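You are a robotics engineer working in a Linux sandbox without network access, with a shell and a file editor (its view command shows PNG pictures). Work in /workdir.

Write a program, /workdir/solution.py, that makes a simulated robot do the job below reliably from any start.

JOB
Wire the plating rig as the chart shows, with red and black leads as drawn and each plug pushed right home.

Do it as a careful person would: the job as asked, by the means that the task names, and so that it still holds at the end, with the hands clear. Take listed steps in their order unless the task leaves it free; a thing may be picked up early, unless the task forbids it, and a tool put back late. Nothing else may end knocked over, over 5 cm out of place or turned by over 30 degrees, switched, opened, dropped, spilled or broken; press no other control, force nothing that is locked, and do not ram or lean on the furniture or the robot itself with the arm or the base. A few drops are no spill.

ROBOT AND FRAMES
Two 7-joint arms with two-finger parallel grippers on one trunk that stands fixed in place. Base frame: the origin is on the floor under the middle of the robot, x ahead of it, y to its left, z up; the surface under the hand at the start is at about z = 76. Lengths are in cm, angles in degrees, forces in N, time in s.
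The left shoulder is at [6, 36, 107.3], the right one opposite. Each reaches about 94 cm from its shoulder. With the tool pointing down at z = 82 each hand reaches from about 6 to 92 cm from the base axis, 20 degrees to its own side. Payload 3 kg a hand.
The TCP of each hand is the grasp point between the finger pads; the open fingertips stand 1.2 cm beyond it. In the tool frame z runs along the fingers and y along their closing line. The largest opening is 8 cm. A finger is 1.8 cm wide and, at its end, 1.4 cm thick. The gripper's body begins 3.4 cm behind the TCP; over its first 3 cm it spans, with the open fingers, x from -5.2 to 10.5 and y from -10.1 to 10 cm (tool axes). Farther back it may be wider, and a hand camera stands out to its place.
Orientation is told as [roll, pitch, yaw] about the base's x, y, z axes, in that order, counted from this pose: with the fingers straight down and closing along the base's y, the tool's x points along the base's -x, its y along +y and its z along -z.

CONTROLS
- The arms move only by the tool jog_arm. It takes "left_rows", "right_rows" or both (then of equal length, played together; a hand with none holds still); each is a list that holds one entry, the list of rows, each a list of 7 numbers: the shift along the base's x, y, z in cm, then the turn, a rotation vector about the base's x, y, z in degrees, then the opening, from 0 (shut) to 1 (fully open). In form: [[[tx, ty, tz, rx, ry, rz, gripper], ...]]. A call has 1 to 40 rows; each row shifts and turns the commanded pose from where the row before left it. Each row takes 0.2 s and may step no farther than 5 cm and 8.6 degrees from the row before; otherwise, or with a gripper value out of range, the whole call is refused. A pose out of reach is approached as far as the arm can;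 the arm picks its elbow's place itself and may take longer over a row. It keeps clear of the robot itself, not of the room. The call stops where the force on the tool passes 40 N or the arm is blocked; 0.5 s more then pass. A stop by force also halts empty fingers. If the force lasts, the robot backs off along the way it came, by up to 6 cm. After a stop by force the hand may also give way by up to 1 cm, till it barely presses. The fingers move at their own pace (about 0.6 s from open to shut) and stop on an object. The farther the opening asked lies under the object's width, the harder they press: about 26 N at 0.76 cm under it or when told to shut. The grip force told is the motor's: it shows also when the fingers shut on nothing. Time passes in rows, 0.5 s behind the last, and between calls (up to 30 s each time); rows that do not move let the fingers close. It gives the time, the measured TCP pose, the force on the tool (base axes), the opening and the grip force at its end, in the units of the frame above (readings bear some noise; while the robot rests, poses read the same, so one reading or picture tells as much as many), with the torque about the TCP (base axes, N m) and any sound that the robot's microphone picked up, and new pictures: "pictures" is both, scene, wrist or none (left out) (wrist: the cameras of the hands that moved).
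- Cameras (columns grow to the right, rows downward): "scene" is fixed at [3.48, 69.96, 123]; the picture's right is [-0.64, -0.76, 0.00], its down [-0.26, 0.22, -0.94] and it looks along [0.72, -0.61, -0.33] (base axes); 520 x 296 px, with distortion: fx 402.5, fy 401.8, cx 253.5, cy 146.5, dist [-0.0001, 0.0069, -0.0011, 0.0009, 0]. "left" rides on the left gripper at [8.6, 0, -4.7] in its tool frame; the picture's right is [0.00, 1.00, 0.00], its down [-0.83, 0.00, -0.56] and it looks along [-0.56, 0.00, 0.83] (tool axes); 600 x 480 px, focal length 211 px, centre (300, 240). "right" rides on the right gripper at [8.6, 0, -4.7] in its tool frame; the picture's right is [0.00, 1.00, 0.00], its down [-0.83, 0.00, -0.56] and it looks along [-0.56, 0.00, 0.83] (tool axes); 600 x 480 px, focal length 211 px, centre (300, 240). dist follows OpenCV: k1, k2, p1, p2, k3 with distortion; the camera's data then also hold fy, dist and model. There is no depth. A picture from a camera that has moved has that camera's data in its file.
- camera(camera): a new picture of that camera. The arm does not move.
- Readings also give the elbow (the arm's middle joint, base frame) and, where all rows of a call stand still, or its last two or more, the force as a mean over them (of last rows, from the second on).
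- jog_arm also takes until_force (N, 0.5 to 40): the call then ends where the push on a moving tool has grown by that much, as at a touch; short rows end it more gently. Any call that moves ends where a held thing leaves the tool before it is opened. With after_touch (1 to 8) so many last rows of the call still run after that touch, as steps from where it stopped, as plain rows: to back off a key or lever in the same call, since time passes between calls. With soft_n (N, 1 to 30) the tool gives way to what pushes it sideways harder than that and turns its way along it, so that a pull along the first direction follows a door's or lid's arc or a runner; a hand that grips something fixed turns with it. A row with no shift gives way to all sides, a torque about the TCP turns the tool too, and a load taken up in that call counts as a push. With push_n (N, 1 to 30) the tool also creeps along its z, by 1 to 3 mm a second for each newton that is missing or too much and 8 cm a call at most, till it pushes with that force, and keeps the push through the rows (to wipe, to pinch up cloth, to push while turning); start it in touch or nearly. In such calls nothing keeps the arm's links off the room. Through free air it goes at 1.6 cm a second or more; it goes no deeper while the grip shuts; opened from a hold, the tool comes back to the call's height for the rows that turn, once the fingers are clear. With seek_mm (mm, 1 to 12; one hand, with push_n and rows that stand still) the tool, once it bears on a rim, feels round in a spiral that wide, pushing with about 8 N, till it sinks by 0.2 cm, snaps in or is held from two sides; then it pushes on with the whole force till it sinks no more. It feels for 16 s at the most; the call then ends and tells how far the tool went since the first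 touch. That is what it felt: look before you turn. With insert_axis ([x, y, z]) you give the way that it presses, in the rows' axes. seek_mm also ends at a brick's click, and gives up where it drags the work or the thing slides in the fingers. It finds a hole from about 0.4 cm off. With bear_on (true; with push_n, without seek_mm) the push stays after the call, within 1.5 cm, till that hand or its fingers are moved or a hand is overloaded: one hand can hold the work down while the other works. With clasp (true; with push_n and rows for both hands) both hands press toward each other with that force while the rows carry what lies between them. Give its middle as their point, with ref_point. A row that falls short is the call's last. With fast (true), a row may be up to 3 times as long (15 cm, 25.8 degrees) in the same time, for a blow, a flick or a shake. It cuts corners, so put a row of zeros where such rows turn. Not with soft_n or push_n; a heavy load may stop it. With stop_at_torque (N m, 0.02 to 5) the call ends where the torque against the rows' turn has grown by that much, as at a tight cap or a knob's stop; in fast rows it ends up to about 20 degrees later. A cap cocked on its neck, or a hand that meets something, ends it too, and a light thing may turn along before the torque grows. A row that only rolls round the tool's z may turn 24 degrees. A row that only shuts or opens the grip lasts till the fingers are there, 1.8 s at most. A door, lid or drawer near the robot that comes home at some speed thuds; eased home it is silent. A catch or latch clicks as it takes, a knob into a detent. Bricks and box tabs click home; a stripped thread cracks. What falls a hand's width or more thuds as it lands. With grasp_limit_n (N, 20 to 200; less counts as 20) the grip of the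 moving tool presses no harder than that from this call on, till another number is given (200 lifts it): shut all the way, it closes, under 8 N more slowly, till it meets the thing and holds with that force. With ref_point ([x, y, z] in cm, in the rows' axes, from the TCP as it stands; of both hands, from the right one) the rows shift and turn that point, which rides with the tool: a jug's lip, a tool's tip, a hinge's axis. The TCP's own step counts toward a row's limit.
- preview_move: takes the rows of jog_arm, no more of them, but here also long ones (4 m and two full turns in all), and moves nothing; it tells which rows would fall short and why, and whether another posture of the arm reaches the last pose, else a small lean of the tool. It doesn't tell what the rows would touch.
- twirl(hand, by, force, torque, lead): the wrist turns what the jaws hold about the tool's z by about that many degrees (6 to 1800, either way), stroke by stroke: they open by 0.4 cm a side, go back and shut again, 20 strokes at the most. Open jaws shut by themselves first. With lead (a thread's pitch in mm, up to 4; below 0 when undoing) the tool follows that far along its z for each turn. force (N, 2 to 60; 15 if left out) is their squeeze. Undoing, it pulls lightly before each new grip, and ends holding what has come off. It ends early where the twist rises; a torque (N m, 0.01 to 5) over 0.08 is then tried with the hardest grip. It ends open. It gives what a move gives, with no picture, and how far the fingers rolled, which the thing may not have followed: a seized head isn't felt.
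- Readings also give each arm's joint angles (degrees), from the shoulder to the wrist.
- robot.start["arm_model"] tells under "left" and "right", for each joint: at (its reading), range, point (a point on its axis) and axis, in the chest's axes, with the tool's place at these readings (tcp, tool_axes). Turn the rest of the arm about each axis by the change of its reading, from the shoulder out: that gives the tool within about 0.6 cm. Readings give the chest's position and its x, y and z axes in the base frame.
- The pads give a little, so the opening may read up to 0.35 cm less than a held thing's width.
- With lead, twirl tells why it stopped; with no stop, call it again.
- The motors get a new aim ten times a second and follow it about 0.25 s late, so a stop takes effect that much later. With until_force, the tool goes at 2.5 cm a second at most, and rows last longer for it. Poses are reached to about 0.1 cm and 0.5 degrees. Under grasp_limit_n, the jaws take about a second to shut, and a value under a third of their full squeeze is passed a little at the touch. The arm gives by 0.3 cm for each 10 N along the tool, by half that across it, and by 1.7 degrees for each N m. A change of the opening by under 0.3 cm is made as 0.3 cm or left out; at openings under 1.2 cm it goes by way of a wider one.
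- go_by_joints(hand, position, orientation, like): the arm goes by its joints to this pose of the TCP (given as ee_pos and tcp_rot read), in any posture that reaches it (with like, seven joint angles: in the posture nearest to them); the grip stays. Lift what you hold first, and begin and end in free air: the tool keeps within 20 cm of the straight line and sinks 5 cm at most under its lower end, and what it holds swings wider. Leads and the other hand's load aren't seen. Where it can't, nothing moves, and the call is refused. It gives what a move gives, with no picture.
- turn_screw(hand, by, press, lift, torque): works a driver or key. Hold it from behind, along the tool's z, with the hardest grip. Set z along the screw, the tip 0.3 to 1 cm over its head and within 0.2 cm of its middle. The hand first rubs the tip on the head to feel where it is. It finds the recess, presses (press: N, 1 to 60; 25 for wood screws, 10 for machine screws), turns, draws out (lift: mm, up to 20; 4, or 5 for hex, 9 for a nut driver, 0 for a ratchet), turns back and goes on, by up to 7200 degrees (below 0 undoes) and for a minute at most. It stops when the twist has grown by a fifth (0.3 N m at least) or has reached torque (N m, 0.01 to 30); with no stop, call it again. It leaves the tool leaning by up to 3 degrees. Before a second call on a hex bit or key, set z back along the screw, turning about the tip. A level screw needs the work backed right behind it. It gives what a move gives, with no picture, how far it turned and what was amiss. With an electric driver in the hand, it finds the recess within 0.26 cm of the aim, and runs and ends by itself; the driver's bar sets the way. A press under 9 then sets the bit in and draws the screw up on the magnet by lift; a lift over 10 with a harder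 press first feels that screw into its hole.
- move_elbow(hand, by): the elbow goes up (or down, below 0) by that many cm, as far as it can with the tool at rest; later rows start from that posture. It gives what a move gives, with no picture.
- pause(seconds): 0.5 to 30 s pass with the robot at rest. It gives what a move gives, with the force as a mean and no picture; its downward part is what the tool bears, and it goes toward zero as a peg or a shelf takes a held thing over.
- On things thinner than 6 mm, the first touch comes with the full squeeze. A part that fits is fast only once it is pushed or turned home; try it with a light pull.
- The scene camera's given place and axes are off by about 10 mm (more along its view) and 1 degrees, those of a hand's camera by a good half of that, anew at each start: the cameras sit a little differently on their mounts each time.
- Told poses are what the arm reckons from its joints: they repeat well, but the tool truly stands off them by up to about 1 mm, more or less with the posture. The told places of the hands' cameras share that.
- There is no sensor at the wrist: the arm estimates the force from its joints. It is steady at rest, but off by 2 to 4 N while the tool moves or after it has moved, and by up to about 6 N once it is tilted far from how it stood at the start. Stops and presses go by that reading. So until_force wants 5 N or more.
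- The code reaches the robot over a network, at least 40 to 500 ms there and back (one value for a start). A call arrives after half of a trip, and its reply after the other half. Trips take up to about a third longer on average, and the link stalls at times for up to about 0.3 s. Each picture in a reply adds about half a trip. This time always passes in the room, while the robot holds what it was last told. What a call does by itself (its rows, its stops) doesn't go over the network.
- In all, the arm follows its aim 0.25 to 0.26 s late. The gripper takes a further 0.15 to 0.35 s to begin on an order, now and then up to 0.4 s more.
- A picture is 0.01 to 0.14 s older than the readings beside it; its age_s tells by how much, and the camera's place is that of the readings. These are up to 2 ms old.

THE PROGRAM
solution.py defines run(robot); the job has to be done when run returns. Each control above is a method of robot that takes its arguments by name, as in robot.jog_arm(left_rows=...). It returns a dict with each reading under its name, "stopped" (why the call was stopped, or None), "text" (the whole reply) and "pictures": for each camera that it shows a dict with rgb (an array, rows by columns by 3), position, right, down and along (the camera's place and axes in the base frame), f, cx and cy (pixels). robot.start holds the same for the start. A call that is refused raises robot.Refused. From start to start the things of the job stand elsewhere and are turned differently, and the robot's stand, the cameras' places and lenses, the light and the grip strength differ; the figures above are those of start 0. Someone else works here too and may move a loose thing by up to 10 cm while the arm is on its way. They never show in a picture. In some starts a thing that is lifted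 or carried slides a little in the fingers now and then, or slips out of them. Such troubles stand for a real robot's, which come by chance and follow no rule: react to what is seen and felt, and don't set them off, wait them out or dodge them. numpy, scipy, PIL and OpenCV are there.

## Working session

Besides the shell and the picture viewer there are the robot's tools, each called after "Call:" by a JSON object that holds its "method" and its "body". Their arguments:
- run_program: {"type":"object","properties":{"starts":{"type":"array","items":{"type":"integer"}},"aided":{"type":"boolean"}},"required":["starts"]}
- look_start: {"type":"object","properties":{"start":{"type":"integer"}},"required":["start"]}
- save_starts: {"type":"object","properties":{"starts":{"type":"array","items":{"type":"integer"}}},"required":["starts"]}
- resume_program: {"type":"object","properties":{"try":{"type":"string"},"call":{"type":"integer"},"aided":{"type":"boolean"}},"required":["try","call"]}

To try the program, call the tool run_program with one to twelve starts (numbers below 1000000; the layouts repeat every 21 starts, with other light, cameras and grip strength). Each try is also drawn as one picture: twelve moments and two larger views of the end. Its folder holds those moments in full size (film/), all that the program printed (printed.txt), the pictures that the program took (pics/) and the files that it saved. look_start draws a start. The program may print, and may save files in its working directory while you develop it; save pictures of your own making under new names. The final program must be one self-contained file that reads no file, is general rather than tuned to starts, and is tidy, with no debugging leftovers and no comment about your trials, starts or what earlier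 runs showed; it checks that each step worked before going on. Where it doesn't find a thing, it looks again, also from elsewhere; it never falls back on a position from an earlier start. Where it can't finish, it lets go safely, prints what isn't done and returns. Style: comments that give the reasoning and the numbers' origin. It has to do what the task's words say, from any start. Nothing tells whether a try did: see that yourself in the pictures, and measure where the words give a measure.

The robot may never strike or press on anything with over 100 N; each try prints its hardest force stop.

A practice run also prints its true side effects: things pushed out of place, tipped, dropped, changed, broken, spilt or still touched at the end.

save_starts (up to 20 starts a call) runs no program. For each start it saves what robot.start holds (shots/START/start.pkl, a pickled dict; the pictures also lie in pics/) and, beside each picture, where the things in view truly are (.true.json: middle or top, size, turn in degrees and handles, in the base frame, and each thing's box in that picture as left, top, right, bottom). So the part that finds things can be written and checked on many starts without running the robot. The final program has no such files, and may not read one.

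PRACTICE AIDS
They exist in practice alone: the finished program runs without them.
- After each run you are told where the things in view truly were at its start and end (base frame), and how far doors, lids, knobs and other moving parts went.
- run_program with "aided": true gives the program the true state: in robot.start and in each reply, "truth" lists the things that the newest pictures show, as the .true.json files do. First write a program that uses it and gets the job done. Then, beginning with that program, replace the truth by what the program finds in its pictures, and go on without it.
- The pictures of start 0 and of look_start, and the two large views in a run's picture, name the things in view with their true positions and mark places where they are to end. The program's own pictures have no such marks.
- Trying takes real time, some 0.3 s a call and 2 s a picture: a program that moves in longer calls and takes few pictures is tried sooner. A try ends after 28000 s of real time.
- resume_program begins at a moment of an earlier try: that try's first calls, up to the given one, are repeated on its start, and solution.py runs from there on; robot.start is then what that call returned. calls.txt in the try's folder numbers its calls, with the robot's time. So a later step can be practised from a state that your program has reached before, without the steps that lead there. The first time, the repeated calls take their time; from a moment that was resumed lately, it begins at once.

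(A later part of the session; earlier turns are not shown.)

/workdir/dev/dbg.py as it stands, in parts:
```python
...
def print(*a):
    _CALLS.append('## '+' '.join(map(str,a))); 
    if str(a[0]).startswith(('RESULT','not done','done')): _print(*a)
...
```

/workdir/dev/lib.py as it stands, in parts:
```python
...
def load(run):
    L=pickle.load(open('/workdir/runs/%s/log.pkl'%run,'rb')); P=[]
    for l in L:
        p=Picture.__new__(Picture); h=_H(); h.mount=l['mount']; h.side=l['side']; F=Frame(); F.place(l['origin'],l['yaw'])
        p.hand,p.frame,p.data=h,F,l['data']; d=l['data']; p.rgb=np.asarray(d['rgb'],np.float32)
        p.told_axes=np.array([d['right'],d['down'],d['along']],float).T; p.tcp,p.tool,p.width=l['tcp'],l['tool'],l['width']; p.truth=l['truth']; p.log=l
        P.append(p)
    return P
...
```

Call:
{"method": "run_program", "body": {"starts": [9030,9031,9032,9033,9034,9035,9036,9037,9038,9039]}}

```text
start 9030: the program ran to its end; ended at 965 s after 465 calls; force stops 0; side effects: none; picture: runs/057_start9030/film.png
truly, at the start (base frame, cm): red lead middle [62.9, -3.0, 76.3]; red plug middle [63.1, 17.2, 76.6], turned 179.0 degrees; red plug middle [62.8, -23.2, 76.6], turned 0.0 degrees; black lead middle [67.1, 8.1, 76.3]; black plug middle [68.5, 28.3, 76.6], turned 168.0 degrees; black plug middle [65.8, -12.0, 76.6], turned 4.0 degrees; red lead middle [67.9, -2.6, 76.3]; red plug middle [68.8, 17.5, 76.6], turned 177.0 degrees; red plug middle [67.3, -22.8, 76.6], turned -1.0 degrees; black lead middle [72.6, 6.8, 76.3]; black plug middle [72.9, 27.0, 76.6], turned -2.0 degrees; black plug middle [72.3, -13.4, 76.6], turned 178.0 degrees; red lead middle [71.9, -0.9, 76.6]; red plug middle [76.6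, 18.7, 76.6], turned 165.0 degrees; red plug middle [70.5, -20.9, 76.6], turned 3.0 degrees; plating rig middle [82.8, 3.0, 81.1], turned -90.0 degrees
truly, at the end (base frame, cm): red lead middle [67.0, 21.7, 77.9]; red plug middle [77.9, 18.3, 79.8], turned 100.0 degrees; black lead middle [67.8, 5.0, 78.1]; black plug middle [77.9, 13.7, 79.8], turned 90.0 degrees; black plug middle [77.9, -3.7, 79.8], turned 89.0 degrees; red lead middle [68.9, 18.1, 78.1]; red plug middle [77.9, 6.5, 79.8], turned 89.0 degrees; black lead middle [67.2, -14.8, 77.9]; black plug middle [77.9, -8.3, 79.8], turned -89.0 degrees; black plug middle [77.9, -21.1, 79.8], turned -95.0 degrees; red lead middle [67.8, -7.3, 78.1]; red plug middle [77.9, 1.9, 79.8], turned -82.0 degrees; red plug middle [77.9, -16.5, 79.8], turned 92.0 degrees
truly, parts that move: caliper jaw slides from 0 (shut) to 130 (open) mm: -0 at the start, -0 to -0 on the way, -0 at the end
a black plug is home in TANK CATHODE
a black plug is home in RHEOSTAT IN
a red plug is home in TANK ANODE
a red plug is home in AMMETER OUT
a black plug is home in RHEOSTAT OUT
a black plug is home in POWER SUPPLY MINUS
a red plug is home in AMMETER IN
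a red plug is home in SWITCH BOX OUT
trouble: the left hand fell short of its goal
a red plug is home in SWITCH BOX IN
done: all five leads are plugged in as the chart shows

start 9031: the program ran to its end; ended at 1077 s after 488 calls; force stops 0; side effects: none; picture: runs/057_start9031/film.png
truly, at the start (base frame, cm): red lead middle [62.0, -1.3, 76.3]; red plug middle [62.1, 18.9, 76.6], turned 179.0 degrees; red plug middle [61.9, -21.5, 76.6], turned 0.0 degrees; black lead middle [64.1, 16.6, 76.3]; black plug middle [63.0, 36.8, 76.6], turned 180.0 degrees; black plug middle [65.2, -3.6, 76.6], turned 6.0 degrees; red lead middle [67.2, 2.5, 76.3]; red plug middle [67.4, 22.7, 76.6], turned 179.0 degrees; red plug middle [67.2, -17.7, 76.6], turned 0.0 degrees; black lead middle [75.6, 13.3, 76.3]; black plug middle [75.4, 33.5, 76.6], turned 177.0 degrees; black plug middle [75.7, -6.9, 76.6], turned 4.0 degrees; red lead middle [74.2, -0.8, 76.3]; red plug middle [73.7, 19.4, 76.6], turned -179.0 degrees; red plug middle [74.9, -21.0, 76.6], turned 2.0 degrees; plating rig middle [82.8, 3.0, 81.1], turned -90.0 degrees
truly, at the end (base frame, cm): red lead middle [67.4, 21.1, 78.0]; red plug middle [78.2, 25.1, 79.8], turned -88.0 degrees; red plug middle [78.3, 18.2, 79.8], turned -116.0 degrees; black lead middle [68.1, -14.9, 77.9]; black plug middle [78.6, -8.4, 79.8], turned -84.0 degrees; black plug middle [78.8, -21.2, 79.8], turned 94.0 degrees; red lead middle [69.1, 17.7, 78.2]; red plug middle [78.2, 29.7, 79.8], turned -89.0 degrees; red plug middle [78.5, 6.4, 79.8], turned -90.0 degrees; black lead middle [68.3, 4.9, 77.9]; black plug middle [78.4, 13.6, 79.8], turned -89.0 degrees; black plug middle [78.6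, -3.8, 79.8], turned -93.0 degrees; red lead middle [68.6, -7.6, 77.8]; red plug middle [78.5, 1.8, 79.8], turned -89.0 degrees; red plug middle [78.7, -16.6, 79.8], turned -92.0 degrees
truly, parts that move: caliper jaw slides from 0 (shut) to 130 (open) mm: -0 at the start, -0 to -0 on the way, -0 at the end
a red plug is home in TANK ANODE
a red plug is home in AMMETER OUT
a black plug is home in TANK CATHODE
a black plug is home in RHEOSTAT IN
a black plug is home in RHEOSTAT OUT
a black plug is home in POWER SUPPLY MINUS
a red plug is home in AMMETER IN
a red plug is home in SWITCH BOX OUT
a red plug is home in POWER SUPPLY PLUS
a red plug is home in SWITCH BOX IN
done: all five leads are plugged in as the chart shows

start 9032: the program ran to its end; ended at 884 s after 450 calls; force stops 0; side effects: none; picture: runs/057_start9032/film.png
truly, at the start (base frame, cm): red lead middle [62.7, -3.2, 76.3]; red plug middle [61.6, 17.0, 76.6], turned -177.0 degrees; red plug middle [63.9, -23.3, 76.6], turned 4.0 degrees; black lead middle [67.5, 10.1, 76.3]; black plug middle [68.1, 30.3, 76.6], turned 127.0 degrees; black plug middle [66.9, -10.1, 76.6], turned 38.0 degrees; red lead middle [68.8, -2.0, 76.3]; red plug middle [70.7, 18.1, 76.6], turned -12.0 degrees; red plug middle [68.5, -22.2, 76.6], turned 180.0 degrees; black lead middle [72.8, 8.0, 76.3]; black plug middle [73.7, 28.2, 76.6], turned 168.0 degrees; black plug middle [72.0, -12.1, 76.6], turned 10.0 degrees; red lead middle [75.6, -2.4, 76.3]; red plug middle [75.5, 17.8, 76.6], turned 180.0 degrees; red plug middle [75.8, -22.6, 76.6], turned 1.0 degrees; wiring chart middle [94.1, 28.6, 89.6], turned -90.0 degrees
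truly, at the end (base frame, cm): red lead middle [66.9, 21.5, 78.0]; black lead middle [67.1, -14.7, 77.9]; black plug middle [77.7, -8.3, 79.8], turned -88.0 degrees; black plug middle [77.7, -21.1, 79.8], turned 96.0 degrees; red lead middle [68.5, 18.0, 78.1]; red plug middle [77.7, 6.5, 79.8], turned -95.0 degrees; black lead middle [67.5, 4.8, 77.9]; black plug middle [77.7, 13.7, 79.8], turned -89.0 degrees; black plug middle [77.7, -3.7, 79.8], turned -94.0 degrees; red lead middle [67.7, -7.4, 77.8]; red plug middle [77.7, 1.9, 79.8], turned -64.0 degrees; red plug middle [77.7, -16.5, 79.8], turned 92.0 degrees
truly, parts that move: caliper jaw slides from 0 (shut) to 130 (open) mm: -0 at the start, -0 to -0 on the way, -0 at the end
a red plug is home in TANK ANODE
a red plug is home in AMMETER OUT
a black plug is home in TANK CATHODE
a black plug is home in RHEOSTAT IN
a black plug is home in RHEOSTAT OUT
a black plug is home in POWER SUPPLY MINUS
a red plug is home in AMMETER IN
a red plug is home in SWITCH BOX OUT
a red plug is home in POWER SUPPLY PLUS
a red plug is home in SWITCH BOX IN
done: all five leads are plugged in as the chart shows

start 9033: the program ran to its end; ended at 1029 s after 458 calls; force stops 0; side effects: none; picture: runs/057_start9033/film.png
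truly, at the start (base frame, cm): red lead middle [61.9, 3.6, 76.3]; red plug middle [61.6, 23.8, 76.6], turned -179.0 degrees; red plug middle [62.4, -16.6, 76.6], turned 2.0 degrees; black lead middle [64.8, 12.3, 76.3]; black plug middle [64.1, 32.5, 76.6], turned 177.0 degrees; black plug middle [65.4, -7.8, 76.6], turned 6.0 degrees; red lead middle [68.9, 4.0, 76.3]; red plug middle [69.0, 24.2, 76.6], turned 179.0 degrees; red plug middle [69.0, -16.2, 76.6], turned 0.0 degrees; black lead middle [70.8, 15.7, 76.3]; black plug middle [70.9, 35.9, 76.6], turned 175.0 degrees; black plug middle [70.6, -4.5, 76.6], turned 4.0 degrees; red lead middle [75.0, 6.3, 76.3]; red plug middle [75.2, 26.5, 76.6], turned 179.0 degrees; red plug middle [74.9, -13.9, 76.6], turned 0.0 degrees; plating rig middle [82.8, 8.0, 81.1], turned -90.0 degrees
truly, at the end (base frame, cm): red lead middle [67.1, 26.5, 78.0]; red plug middle [78.0, 30.2, 79.8], turned -87.0 degrees; red plug middle [78.0, 23.3, 79.8], turned -92.0 degrees; black lead middle [67.8, 9.8, 77.9]; black plug middle [78.0, 18.7, 79.8], turned -89.0 degrees; black plug middle [78.0, 1.3, 79.8], turned -93.0 degrees; red lead middle [68.7, 23.0, 78.3]; red plug middle [78.0, 34.8, 79.8], turned -90.0 degrees; red plug middle [78.0, 11.5, 79.8], turned -90.0 degrees; black lead middle [67.4, -9.9, 77.9]; black plug middle [78.0, -3.3, 79.8], turned -88.0 degrees; black plug middle [78.1, -16.1, 79.8], turned 149.0 degrees; red lead middle [68.0, -2.5, 77.8]; red plug middle [78.0, 6.9, 79.8], turned -89.0 degrees; red plug middle [78.1, -11.5, 79.8], turned -93.0 degrees
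truly, parts that move: caliper jaw slides from 0 (shut) to 130 (open) mm: -0 at the start, -0 to -0 on the way, -0 at the end; right wing nut turns from 0 (shut) to 1440 (open) degrees: -0 at the start, -0 to -0 on the way, -0 at the end; left wing nut turns from 0 (shut) to 1440 (open) degrees: -0 at the start, -0 to -0 on the way, -0 at the end; washer on the stud slides from 0 (shut) to 7 (open) mm: 0 at the start, 0 to 0 on the way, 0 at the end
a red plug is home in TANK ANODE
a red plug is home in AMMETER OUT
a black plug is home in TANK CATHODE
a black plug is home in RHEOSTAT IN
a black plug is home in RHEOSTAT OUT
a black plug is home in POWER SUPPLY MINUS
trouble: the pin did not find AMMETER IN
a red plug is home in AMMETER IN
a red plug is home in SWITCH BOX OUT
a red plug is home in POWER SUPPLY PLUS
a red plug is home in SWITCH BOX IN
done: all five leads are plugged in as the chart shows

start 9034: the program ran to its end; ended at 1098 s after 515 calls; force stops 0; side effects: none; picture: runs/057_start9034/film.png
truly, at the start (base frame, cm): red lead middle [61.8, -8.8, 76.3]; red plug middle [61.8, 11.4, 76.6], turned 180.0 degrees; red plug middle [62.0, -29.0, 76.6], turned 1.0 degrees; black lead middle [67.3, -2.2, 76.3]; black plug middle [68.1, 17.9, 76.6], turned 178.0 degrees; black plug middle [66.9, -22.4, 76.6], turned -1.0 degrees; red lead middle [70.0, -19.5, 76.3]; red plug middle [68.5, 0.6, 76.6], turned -178.0 degrees; red plug middle [71.9, -39.6, 76.6], turned 6.0 degrees; black lead middle [73.0, -3.6, 76.3]; black plug middle [73.4, 16.6, 76.6], turned 175.0 degrees; black plug middle [72.6, -23.8, 76.6], turned 3.0 degrees; red lead middle [75.8, -15.0, 76.3]; red plug middle [76.2, 5.2, 76.6], turned 178.0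 degrees; red plug middle [75.5, -35.2, 76.6], turned -1.0 degrees; caliper jaw middle [86.1, -44.3, 77.0], slid to -0.0 (shut 0.0, open 13.0)
truly, at the end (base frame, cm): red lead middle [67.0, 11.1, 77.9]; red plug middle [77.8, 15.2, 79.8], turned -90.0 degrees; red plug middle [77.8, 8.3, 79.8], turned -95.0 degrees; black lead middle [67.6, -5.2, 77.9]; black plug middle [77.8, 3.7, 79.8], turned -89.0 degrees; black plug middle [77.8, -13.7, 79.8], turned -94.0 degrees; red lead middle [68.7, 8.2, 78.1]; red plug middle [77.8, 19.8, 79.8], turned 91.0 degrees; red plug middle [77.8, -3.5, 79.8], turned 85.0 degrees; black lead middle [67.3, -24.8, 78.2]; black plug middle [77.8, -18.3, 79.8], turned 90.0 degrees; black plug middle [77.8, -31.1, 79.8], turned 90.0 degrees; red lead middle [67.8, -17.5, 77.8]; red plug middle [77.8, -8.1, 79.8], turned -89.0 degrees; red plug middle [77.8, -26.5, 79.8], turned -92.0 degrees
truly, parts that move: caliper jaw slides from 0 (shut) to 130 (open) mm: -0 at the start, -0 to -0 on the way, -0 at the end; left wing nut turns from 0 (shut) to 1440 (open) degrees: -0 at the start, -0 to -0 on the way, -0 at the end; right wing nut turns from 0 (shut) to 1440 (open) degrees: -0 at the start, -0 to -0 on the way, -0 at the end
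a red plug is home in TANK ANODE
a red plug is home in AMMETER OUT
a black plug is home in TANK CATHODE
a black plug is home in RHEOSTAT IN
a black plug is home in RHEOSTAT OUT
a black plug is home in POWER SUPPLY MINUS
a red plug is home in AMMETER IN
a red plug is home in SWITCH BOX OUT
a red plug is home in POWER SUPPLY PLUS
a red plug is home in SWITCH BOX IN
done: all five leads are plugged in as the chart shows

start 9035: the program ran to its end; ended at 1038 s after 458 calls; force stops 0; side effects: none; picture: runs/057_start9035/film.png
truly, at the start (base frame, cm): red lead middle [64.7, -15.8, 76.3]; red plug middle [64.2, 4.4, 76.6], turned -179.0 degrees; red plug middle [65.3, -35.9, 76.6], turned 2.0 degrees; black lead middle [66.4, 0.1, 76.3]; black plug middle [66.6, 20.3, 76.6], turned 176.0 degrees; black plug middle [66.2, -20.1, 76.6], turned 2.0 degrees; red lead middle [68.2, -7.8, 76.3]; red plug middle [68.4, 12.4, 76.6], turned 179.0 degrees; red plug middle [68.2, -28.0, 76.6], turned 0.0 degrees; black lead middle [73.2, -0.4, 76.3]; black plug middle [74.5, 19.8, 76.6], turned -3.0 degrees; black plug middle [71.9, -20.5, 76.6], turned 176.0 degrees; red lead middle [73.3, -15.0, 76.3]; red plug middle [74.5, 5.2, 76.6], turned 175.0 degrees; red plug middle [72.3, -35.2, 76.6], turned -2.0 degrees; wiring chart middle [94.2, 19.5, 89.6], turned -90.0 degrees
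truly, at the end (base frame, cm): red lead middle [66.9, 11.1, 77.9]; red plug middle [77.8, 15.2, 79.8], turned -89.0 degrees; red plug middle [77.8, 8.3, 79.8], turned -93.0 degrees; black lead middle [67.5, -5.2, 77.9]; black plug middle [77.7, 3.7, 79.8], turned -89.0 degrees; black plug middle [77.7, -13.7, 79.8], turned -93.0 degrees; red lead middle [68.7, 8.1, 78.1]; red plug middle [77.8, 19.8, 79.8], turned 90.0 degrees; red plug middle [77.7, -3.5, 79.8], turned 89.0 degrees; black lead middle [67.2, -24.5, 78.2]; black plug middle [77.7, -18.3, 79.8], turned 90.0 degrees; black plug middle [77.7, -31.1, 79.8], turned 88.0 degrees; red lead middle [67.7, -17.5, 77.8]; red plug middle [77.7, -8.1, 79.8], turned -89.0 degrees; red plug middle [77.7, -26.5, 79.8], turned 94.0 degrees
truly, parts that move: bronze bushing slides from 0 (shut) to 18 (open) mm: 0 at the start, 0 to 0 on the way, 0 at the end; caliper jaw slides from 0 (shut) to 130 (open) mm: -0 at the start, -0 to -0 on the way, -0 at the end
a red plug is home in TANK ANODE
a red plug is home in AMMETER OUT
a black plug is home in TANK CATHODE
a black plug is home in RHEOSTAT IN
a black plug is home in RHEOSTAT OUT
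a black plug is home in POWER SUPPLY MINUS
a red plug is home in AMMETER IN
a red plug is home in SWITCH BOX OUT
a red plug is home in POWER SUPPLY PLUS
a red plug is home in SWITCH BOX IN
done: all five leads are plugged in as the chart shows

start 9036: the program ran to its end; ended at 938 s after 442 calls; force stops 0; side effects: none; picture: runs/057_start9036/film.png
truly, at the start (base frame, cm): red lead middle [63.1, -7.7, 76.3]; red plug middle [63.1, 12.5, 76.6], turned 180.0 degrees; red plug middle [63.2, -27.9, 76.6], turned 1.0 degrees; black lead middle [64.9, 3.8, 76.3]; black plug middle [64.1, 24.0, 76.6], turned 175.0 degrees; black plug middle [65.7, -16.4, 76.6], turned 11.0 degrees; red lead middle [68.2, -7.0, 76.3]; red plug middle [69.2, 13.2, 76.6], turned 177.0 degrees; red plug middle [67.3, -27.2, 76.6], turned -2.0 degrees; black lead middle [71.6, 3.1, 76.3]; black plug middle [71.0, 23.3, 76.6], turned 2.0 degrees; black plug middle [72.1, -17.1, 76.6], turned -179.0 degrees; red lead middle [73.5, -5.0, 76.3]; red plug middle [74.4, 15.2, 76.6], turned 177.0 degrees; red plug middle [72.7, -25.2, 76.6], turned -2.0 degrees; wiring chart middle [94.0, 24.3, 89.6], turned -91.0 degrees
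truly, at the end (base frame, cm): red lead middle [66.9, 16.2, 77.9]; red plug middle [77.7, 20.2, 79.8], turned -86.0 degrees; red plug middle [77.8, 13.3, 79.8], turned 94.0 degrees; black lead middle [67.6, -0.2, 77.8]; black plug middle [77.8, 8.7, 79.8], turned -89.0 degrees; black plug middle [77.9, -8.7, 79.8], turned -94.0 degrees; red lead middle [68.7, 13.0, 77.9]; red plug middle [77.7, 24.8, 79.8], turned -89.0 degrees; red plug middle [77.8, 1.5, 79.8], turned 93.0 degrees; black lead middle [67.2, -20.0, 77.9]; black plug middle [77.9, -13.3, 79.8], turned -89.0 degrees; black plug middle [77.9, -26.1, 79.8], turned -94.0 degrees; red lead middle [67.8, -12.5, 77.8]; red plug middle [77.9, -3.1, 79.8], turned -87.0 degrees; red plug middle [77.9, -21.5, 79.8], turned 93.0 degrees
truly, parts that move: caliper jaw slides from 0 (shut) to 130 (open) mm: -0 at the start, -0 to -0 on the way, -0 at the end
a red plug is home in TANK ANODE
a red plug is home in AMMETER OUT
a black plug is home in TANK CATHODE
a black plug is home in RHEOSTAT IN
a black plug is home in RHEOSTAT OUT
a black plug is home in POWER SUPPLY MINUS
a red plug is home in AMMETER IN
a red plug is home in SWITCH BOX OUT
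a red plug is home in POWER SUPPLY PLUS
a red plug is home in SWITCH BOX IN
done: all five leads are plugged in as the chart shows

start 9037: the program ran to its end; ended at 977 s after 458 calls; force stops 0; side effects: none; picture: runs/057_start9037/film.png
truly, at the start (base frame, cm): red lead middle [61.8, -7.6, 76.3]; red plug middle [61.9, 12.6, 76.6], turned 179.0 degrees; red plug middle [61.9, -27.8, 76.6], turned 0.0 degrees; black lead middle [65.7, 1.6, 76.3]; black plug middle [66.7, 21.7, 76.6], turned 173.0 degrees; black plug middle [64.7, -18.6, 76.6], turned 1.0 degrees; red lead middle [66.9, -10.1, 76.3]; red plug middle [67.8, 10.1, 76.6], turned 177.0 degrees; red plug middle [66.2, -30.3, 76.6], turned -2.0 degrees; black lead middle [70.3, 9.4, 76.3]; black plug middle [70.0, 29.6, 76.6], turned 177.0 degrees; black plug middle [70.7, -10.8, 76.6], turned 5.0 degrees; red lead middle [74.0, 2.0, 76.3]; red plug middle [74.5, 22.2, 76.6], turned 178.0 degrees; red plug middle [73.7, -18.2, 76.6], turned -1.0 degrees
truly, at the end (base frame, cm): red lead middle [67.0, 16.2, 77.9]; red plug middle [77.8, 20.1, 79.8], turned -90.0 degrees; red plug middle [77.9, 13.2, 79.8], turned -105.0 degrees; black lead middle [67.6, -19.5, 78.0]; black plug middle [78.1, -13.4, 79.8], turned 90.0 degrees; black plug middle [78.1, -26.2, 79.8], turned 90.0 degrees; red lead middle [68.7, 12.8, 78.1]; red plug middle [77.8, 24.7, 79.8], turned -89.0 degrees; red plug middle [78.0, 1.4, 79.8], turned -91.0 degrees; black lead middle [67.7, -0.5, 78.0]; black plug middle [77.9, 8.6, 79.8], turned -89.0 degrees; black plug middle [78.0, -8.8, 79.8], turned -90.0 degrees; red lead middle [68.0, -12.5, 77.8]; red plug middle [78.0, -3.2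, 79.8], turned -89.0 degrees; red plug middle [78.1, -21.6, 79.8], turned -92.0 degrees
truly, parts that move: caliper jaw slides from 0 (shut) to 130 (open) mm: -0 at the start, -0 to -0 on the way, -0 at the end; left wing nut turns from 0 (shut) to 1440 (open) degrees: -0 at the start, -0 to -0 on the way, -0 at the end; right wing nut turns from 0 (shut) to 1440 (open) degrees: -0 at the start, -0 to -0 on the way, -0 at the end; washer on the stud slides from 0 (shut) to 7 (open) mm: 0 at the start, 0 to 0 on the way, 0 at the end
trouble: the black plug at (-14.2, -14.8) is no longer there
a red plug is home in TANK ANODE
a red plug is home in AMMETER OUT
a black plug is home in TANK CATHODE
a black plug is home in RHEOSTAT IN
a black plug is home in RHEOSTAT OUT
a black plug is home in POWER SUPPLY MINUS
a red plug is home in AMMETER IN
a red plug is home in SWITCH BOX OUT
a red plug is home in POWER SUPPLY PLUS
a red plug is home in SWITCH BOX IN
done: all five leads are plugged in as the chart shows

start 9038: the program ran to its end; ended at 929 s after 457 calls; force stops 0; side effects: none; picture: runs/057_start9038/film.png
truly, at the start (base frame, cm): red lead middle [57.6, 2.1, 76.3]; red plug middle [57.7, 22.3, 76.6], turned 179.0 degrees; red plug middle [57.7, -18.1, 76.6], turned 0.0 degrees; black lead middle [60.9, 10.4, 76.3]; black plug middle [61.8, 30.6, 76.6], turned 173.0 degrees; black plug middle [60.1, -9.8, 76.6], turned 2.0 degrees; red lead middle [64.3, -2.3, 76.3]; red plug middle [64.3, 17.9, 76.6], turned 180.0 degrees; red plug middle [64.5, -22.5, 76.6], turned 1.0 degrees; black lead middle [65.8, 6.3, 76.3]; black plug middle [65.6, 26.5, 76.6], turned 177.0 degrees; black plug middle [66.0, -13.9, 76.6],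 turned 4.0 degrees; red lead middle [69.6, -5.0, 76.3]; red plug middle [70.5, 15.2, 76.6], turned 177.0 degrees; red plug middle [68.7, -25.2, 76.6], turned -2.0 degrees; wiring chart middle [88.8, 28.9, 89.6], turned -90.0 degrees
truly, at the end (base frame, cm): red lead middle [62.1, 21.1, 78.0]; red plug middle [73.0, 25.2, 79.8], turned -90.0 degrees; red plug middle [73.0, 18.3, 79.8], turned -91.0 degrees; black lead middle [62.7, 4.9, 77.9]; black plug middle [72.9, 13.7, 79.8], turned -89.0 degrees; black plug middle [72.9, -3.7, 79.8], turned -98.0 degrees; red lead middle [63.8, 18.1, 78.0]; red plug middle [73.0, 29.8, 79.8], turned -90.0 degrees; red plug middle [72.9, 6.5, 79.8], turned -96.0 degrees; black lead middle [62.2, -14.8, 77.9]; black plug middle [72.9, -8.3, 79.8], turned -89.0 degrees; black plug middle [72.8, -21.1, 79.8], turned 92.0 degrees; red lead middle [62.8, -7.5, 77.9]; red plug middle [72.9, 1.9, 79.8], turned -90.0 degrees; red plug middle [72.8, -16.5, 79.8], turned -92.0 degrees
truly, parts that move: caliper jaw slides from 0 (shut) to 130 (open) mm: -0 at the start, -0 to -0 on the way, -0 at the end
a red plug is home in TANK ANODE
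a red plug is home in AMMETER OUT
a black plug is home in TANK CATHODE
a black plug is home in RHEOSTAT IN
a black plug is home in RHEOSTAT OUT
a black plug is home in POWER SUPPLY MINUS
a red plug is home in AMMETER IN
a red plug is home in SWITCH BOX OUT
a red plug is home in POWER SUPPLY PLUS
a red plug is home in SWITCH BOX IN
done: all five leads are plugged in as the chart shows

start 9039: the program ran to its end; ended at 980 s after 488 calls; force stops 0; side effects: none; picture: runs/057_start9039/film.png
truly, at the start (base frame, cm): red lead middle [62.2, 5.8, 76.3]; red plug middle [63.1, 26.0, 76.6], turned 177.0 degrees; red plug middle [61.6, -14.4, 76.6], turned -2.0 degrees; black lead middle [64.7, 15.6, 76.3]; black plug middle [64.9, 35.8, 76.6], turned 176.0 degrees; black plug middle [64.5, -4.6, 76.6], turned 3.0 degrees; red lead middle [69.3, 3.3, 76.3]; red plug middle [68.2, 23.5, 76.6], turned -177.0 degrees; red plug middle [70.6, -16.8, 76.6], turned 4.0 degrees; black lead middle [72.3, 13.7, 76.3]; black plug middle [73.1, 33.9, 76.6], turned 175.0 degrees; black plug middle [71.6, -6.5, 76.6], turned 1.0 degrees; red lead middle [74.7, 1.2, 76.3]; red plug middle [74.3, 21.4, 76.6], turned -179.0 degrees; red plug middle [75.3, -19.0, 76.6], turned 2.0 degrees
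truly, at the end (base frame, cm): red lead middle [66.9, 26.3, 78.0]; red plug middle [77.8, 23.3, 79.8], turned -104.0 degrees; black lead middle [67.3, -9.8, 77.9]; black plug middle [77.9, -3.3, 79.8], turned -88.0 degrees; black plug middle [78.0, -16.1, 79.8], turned 100.0 degrees; red lead middle [68.6, 23.1, 78.3]; red plug middle [77.9, 11.5, 79.8], turned -90.0 degrees; black lead middle [67.7, 9.9, 77.9]; black plug middle [77.8, 18.7, 79.8], turned -87.0 degrees; black plug middle [77.9, 1.3, 79.8], turned -165.0 degrees; red lead middle [67.9, -2.5, 77.8]; red plug middle [77.9, 6.9, 79.8], turned -88.0 degrees; red plug middle [78.0, -11.5, 79.8], turned 96.0 degrees
truly, parts that move: caliper jaw slides from 0 (shut) to 130 (open) mm: -0 at the start, -0 to -0 on the way, -0 at the end; right wing nut turns from 0 (shut) to 1440 (open) degrees: -0 at the start, -0 to -0 on the way, -0 at the end; left wing nut turns from 0 (shut) to 1440 (open) degrees: -0 at the start, -0 to -0 on the way, -0 at the end; washer on the stud slides from 0 (shut) to 7 (open) mm: 0 at the start, 0 to 0 on the way, 0 at the end; bronze bushing slides from 0 (shut) to 18 (open) mm: 0 at the start, 0 to 0 on the way, 0 at the end
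a red plug is home in TANK ANODE
a red plug is home in AMMETER OUT
a black plug is home in TANK CATHODE
a black plug is home in RHEOSTAT IN
a black plug is home in RHEOSTAT OUT
a black plug is home in POWER SUPPLY MINUS
a red plug is home in AMMETER IN
a red plug is home in SWITCH BOX OUT
a red plug is home in POWER SUPPLY PLUS
a red plug is home in SWITCH BOX IN
done: all five leads are plugged in as the chart shows
```

```bash
cd /workdir && python3 - <<'E'
import glob,json,numpy as np,cv2
def pics(d):
    C=[l.split() for l in open(d+'calls.txt')]
    cams=[c for c in C if c[3]=='camera']
    fs=sorted([f for f in glob.glob(d+'pics/*.png') if not f.split('/')[-1].startswith('000')],key=lambda f:int(f.split('/')[-1].split('_')[0]))
    return C,list(zip(cams,fs))
rows=[]
for s,x,ys in ((9030,77.9,(29.8,25.2,18.3)),(9032,77.7,(29.8,25.2,18.3)),(9039,77.8,(34.8,30.2,23.3))):
    C,P=pics(f'runs/057_start{s}/'); tiles=[]
    for y in ys:
        T=np.array([x,y,79.8]); best=None
        for c,f in P[-14:]:
            j=json.load(open(f[:-4]+'.json')); j=j.get('camera',j) if isinstance(j.get('camera'),dict) else j
            q=(T-np.array(j['position']))@np.array([j['right'],j['down'],j['along']]).T
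            u,v=q[:2]/q[2]*j['f']+[j['cx'],j['cy']]
            dist=np.linalg.norm((T-np.array(j['position']))[:2])
            if 50<u<550 and 50<v<290 and (best is None or dist<best[0]): best=(dist,f,u,v,c)
        _,f,u,v,c=best
        t=cv2.resize(cv2.getRectSubPix(cv2.imread(f),(110,90),(float(u),float(v))),None,fx=2.2,fy=2.2,interpolation=cv2.INTER_CUBIC)
        cv2.putText(t,f"{s} y{y} {c[1]}s",(3,14),0,0.5,(0,255,255),1); tiles.append(t)
    rows.append(np.hstack(tiles))
cv2.imwrite('dev/a.png',np.vstack(rows))
C,P=pics('runs/057_start9030/')
print(' '.join(f"{c[0]}{c[3][0]}@{float(c[1]):.0f}" for c in C[-100:-20]))
for c,f in P[-24:-10]:
    j=json.load(open(f[:-4]+'.json')); j=j.get('camera',j) if isinstance(j.get('camera'),dict) else j
    print(c[0],f.split('/')[-1],np.round(j['position'],1))
E
```

```text
366j@777 367j@778 368j@783 369j@786 370g@788 371j@791 372c@791 373j@794 374c@794 375j@796 376j@797 377j@799 378j@801 379j@804 380j@808 381j@811 382j@812 383j@814 384j@815 385j@816 386j@818 387j@820 388j@822 389c@823 390j@825 391c@825 392j@828 393c@828 394j@832 395c@832 396j@833 397j@834 398j@836 399j@838 400j@841 401j@852 402j@855 403j@856 404j@858 405j@876 406j@877 407j@877 408j@880 409j@881 410j@883 411c@883 412j@886 413c@886 414j@888 415j@889 416j@891 417j@893 418j@896 419j@907 420j@909 421j@910 422j@912 423j@915 424j@916 425j@917 426j@919 427j@921 428j@923 429c@923 430j@924 431c@924 432j@926 433c@926 434j@927 435c@927 436j@929 437c@930 438j@931 439j@932 440j@934 441j@936 442j@937 443j@938 444j@940 445j@941
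356 405_left.png [ 63.4  24.7 102.7]
358 407_left.png [69.2 29.1 93.3]
372 422_left.png [ 63.4  24.7 102.8]
374 424_left.png [64.5 26.5 89.8]
389 440_left.png [72.8 29.8 93.6]
391 442_left.png [ 63.2  48.3 102.7]
393 444_left.png [ 63.4  17.1 102.7]
395 446_left.png [75.4 48.8 89.7]
411 463_left.png [ 63.4  36.5 102.7]
413 465_left.png [68.6 40.3 89.8]
429 482_left.png [72.9 25.3 93.8]
431 484_left.png [72.8 30.1 93.7]
433 486_left.png [72.8 25.4 93.7]
435 488_left.png [72.8 18.4 93.8]
```

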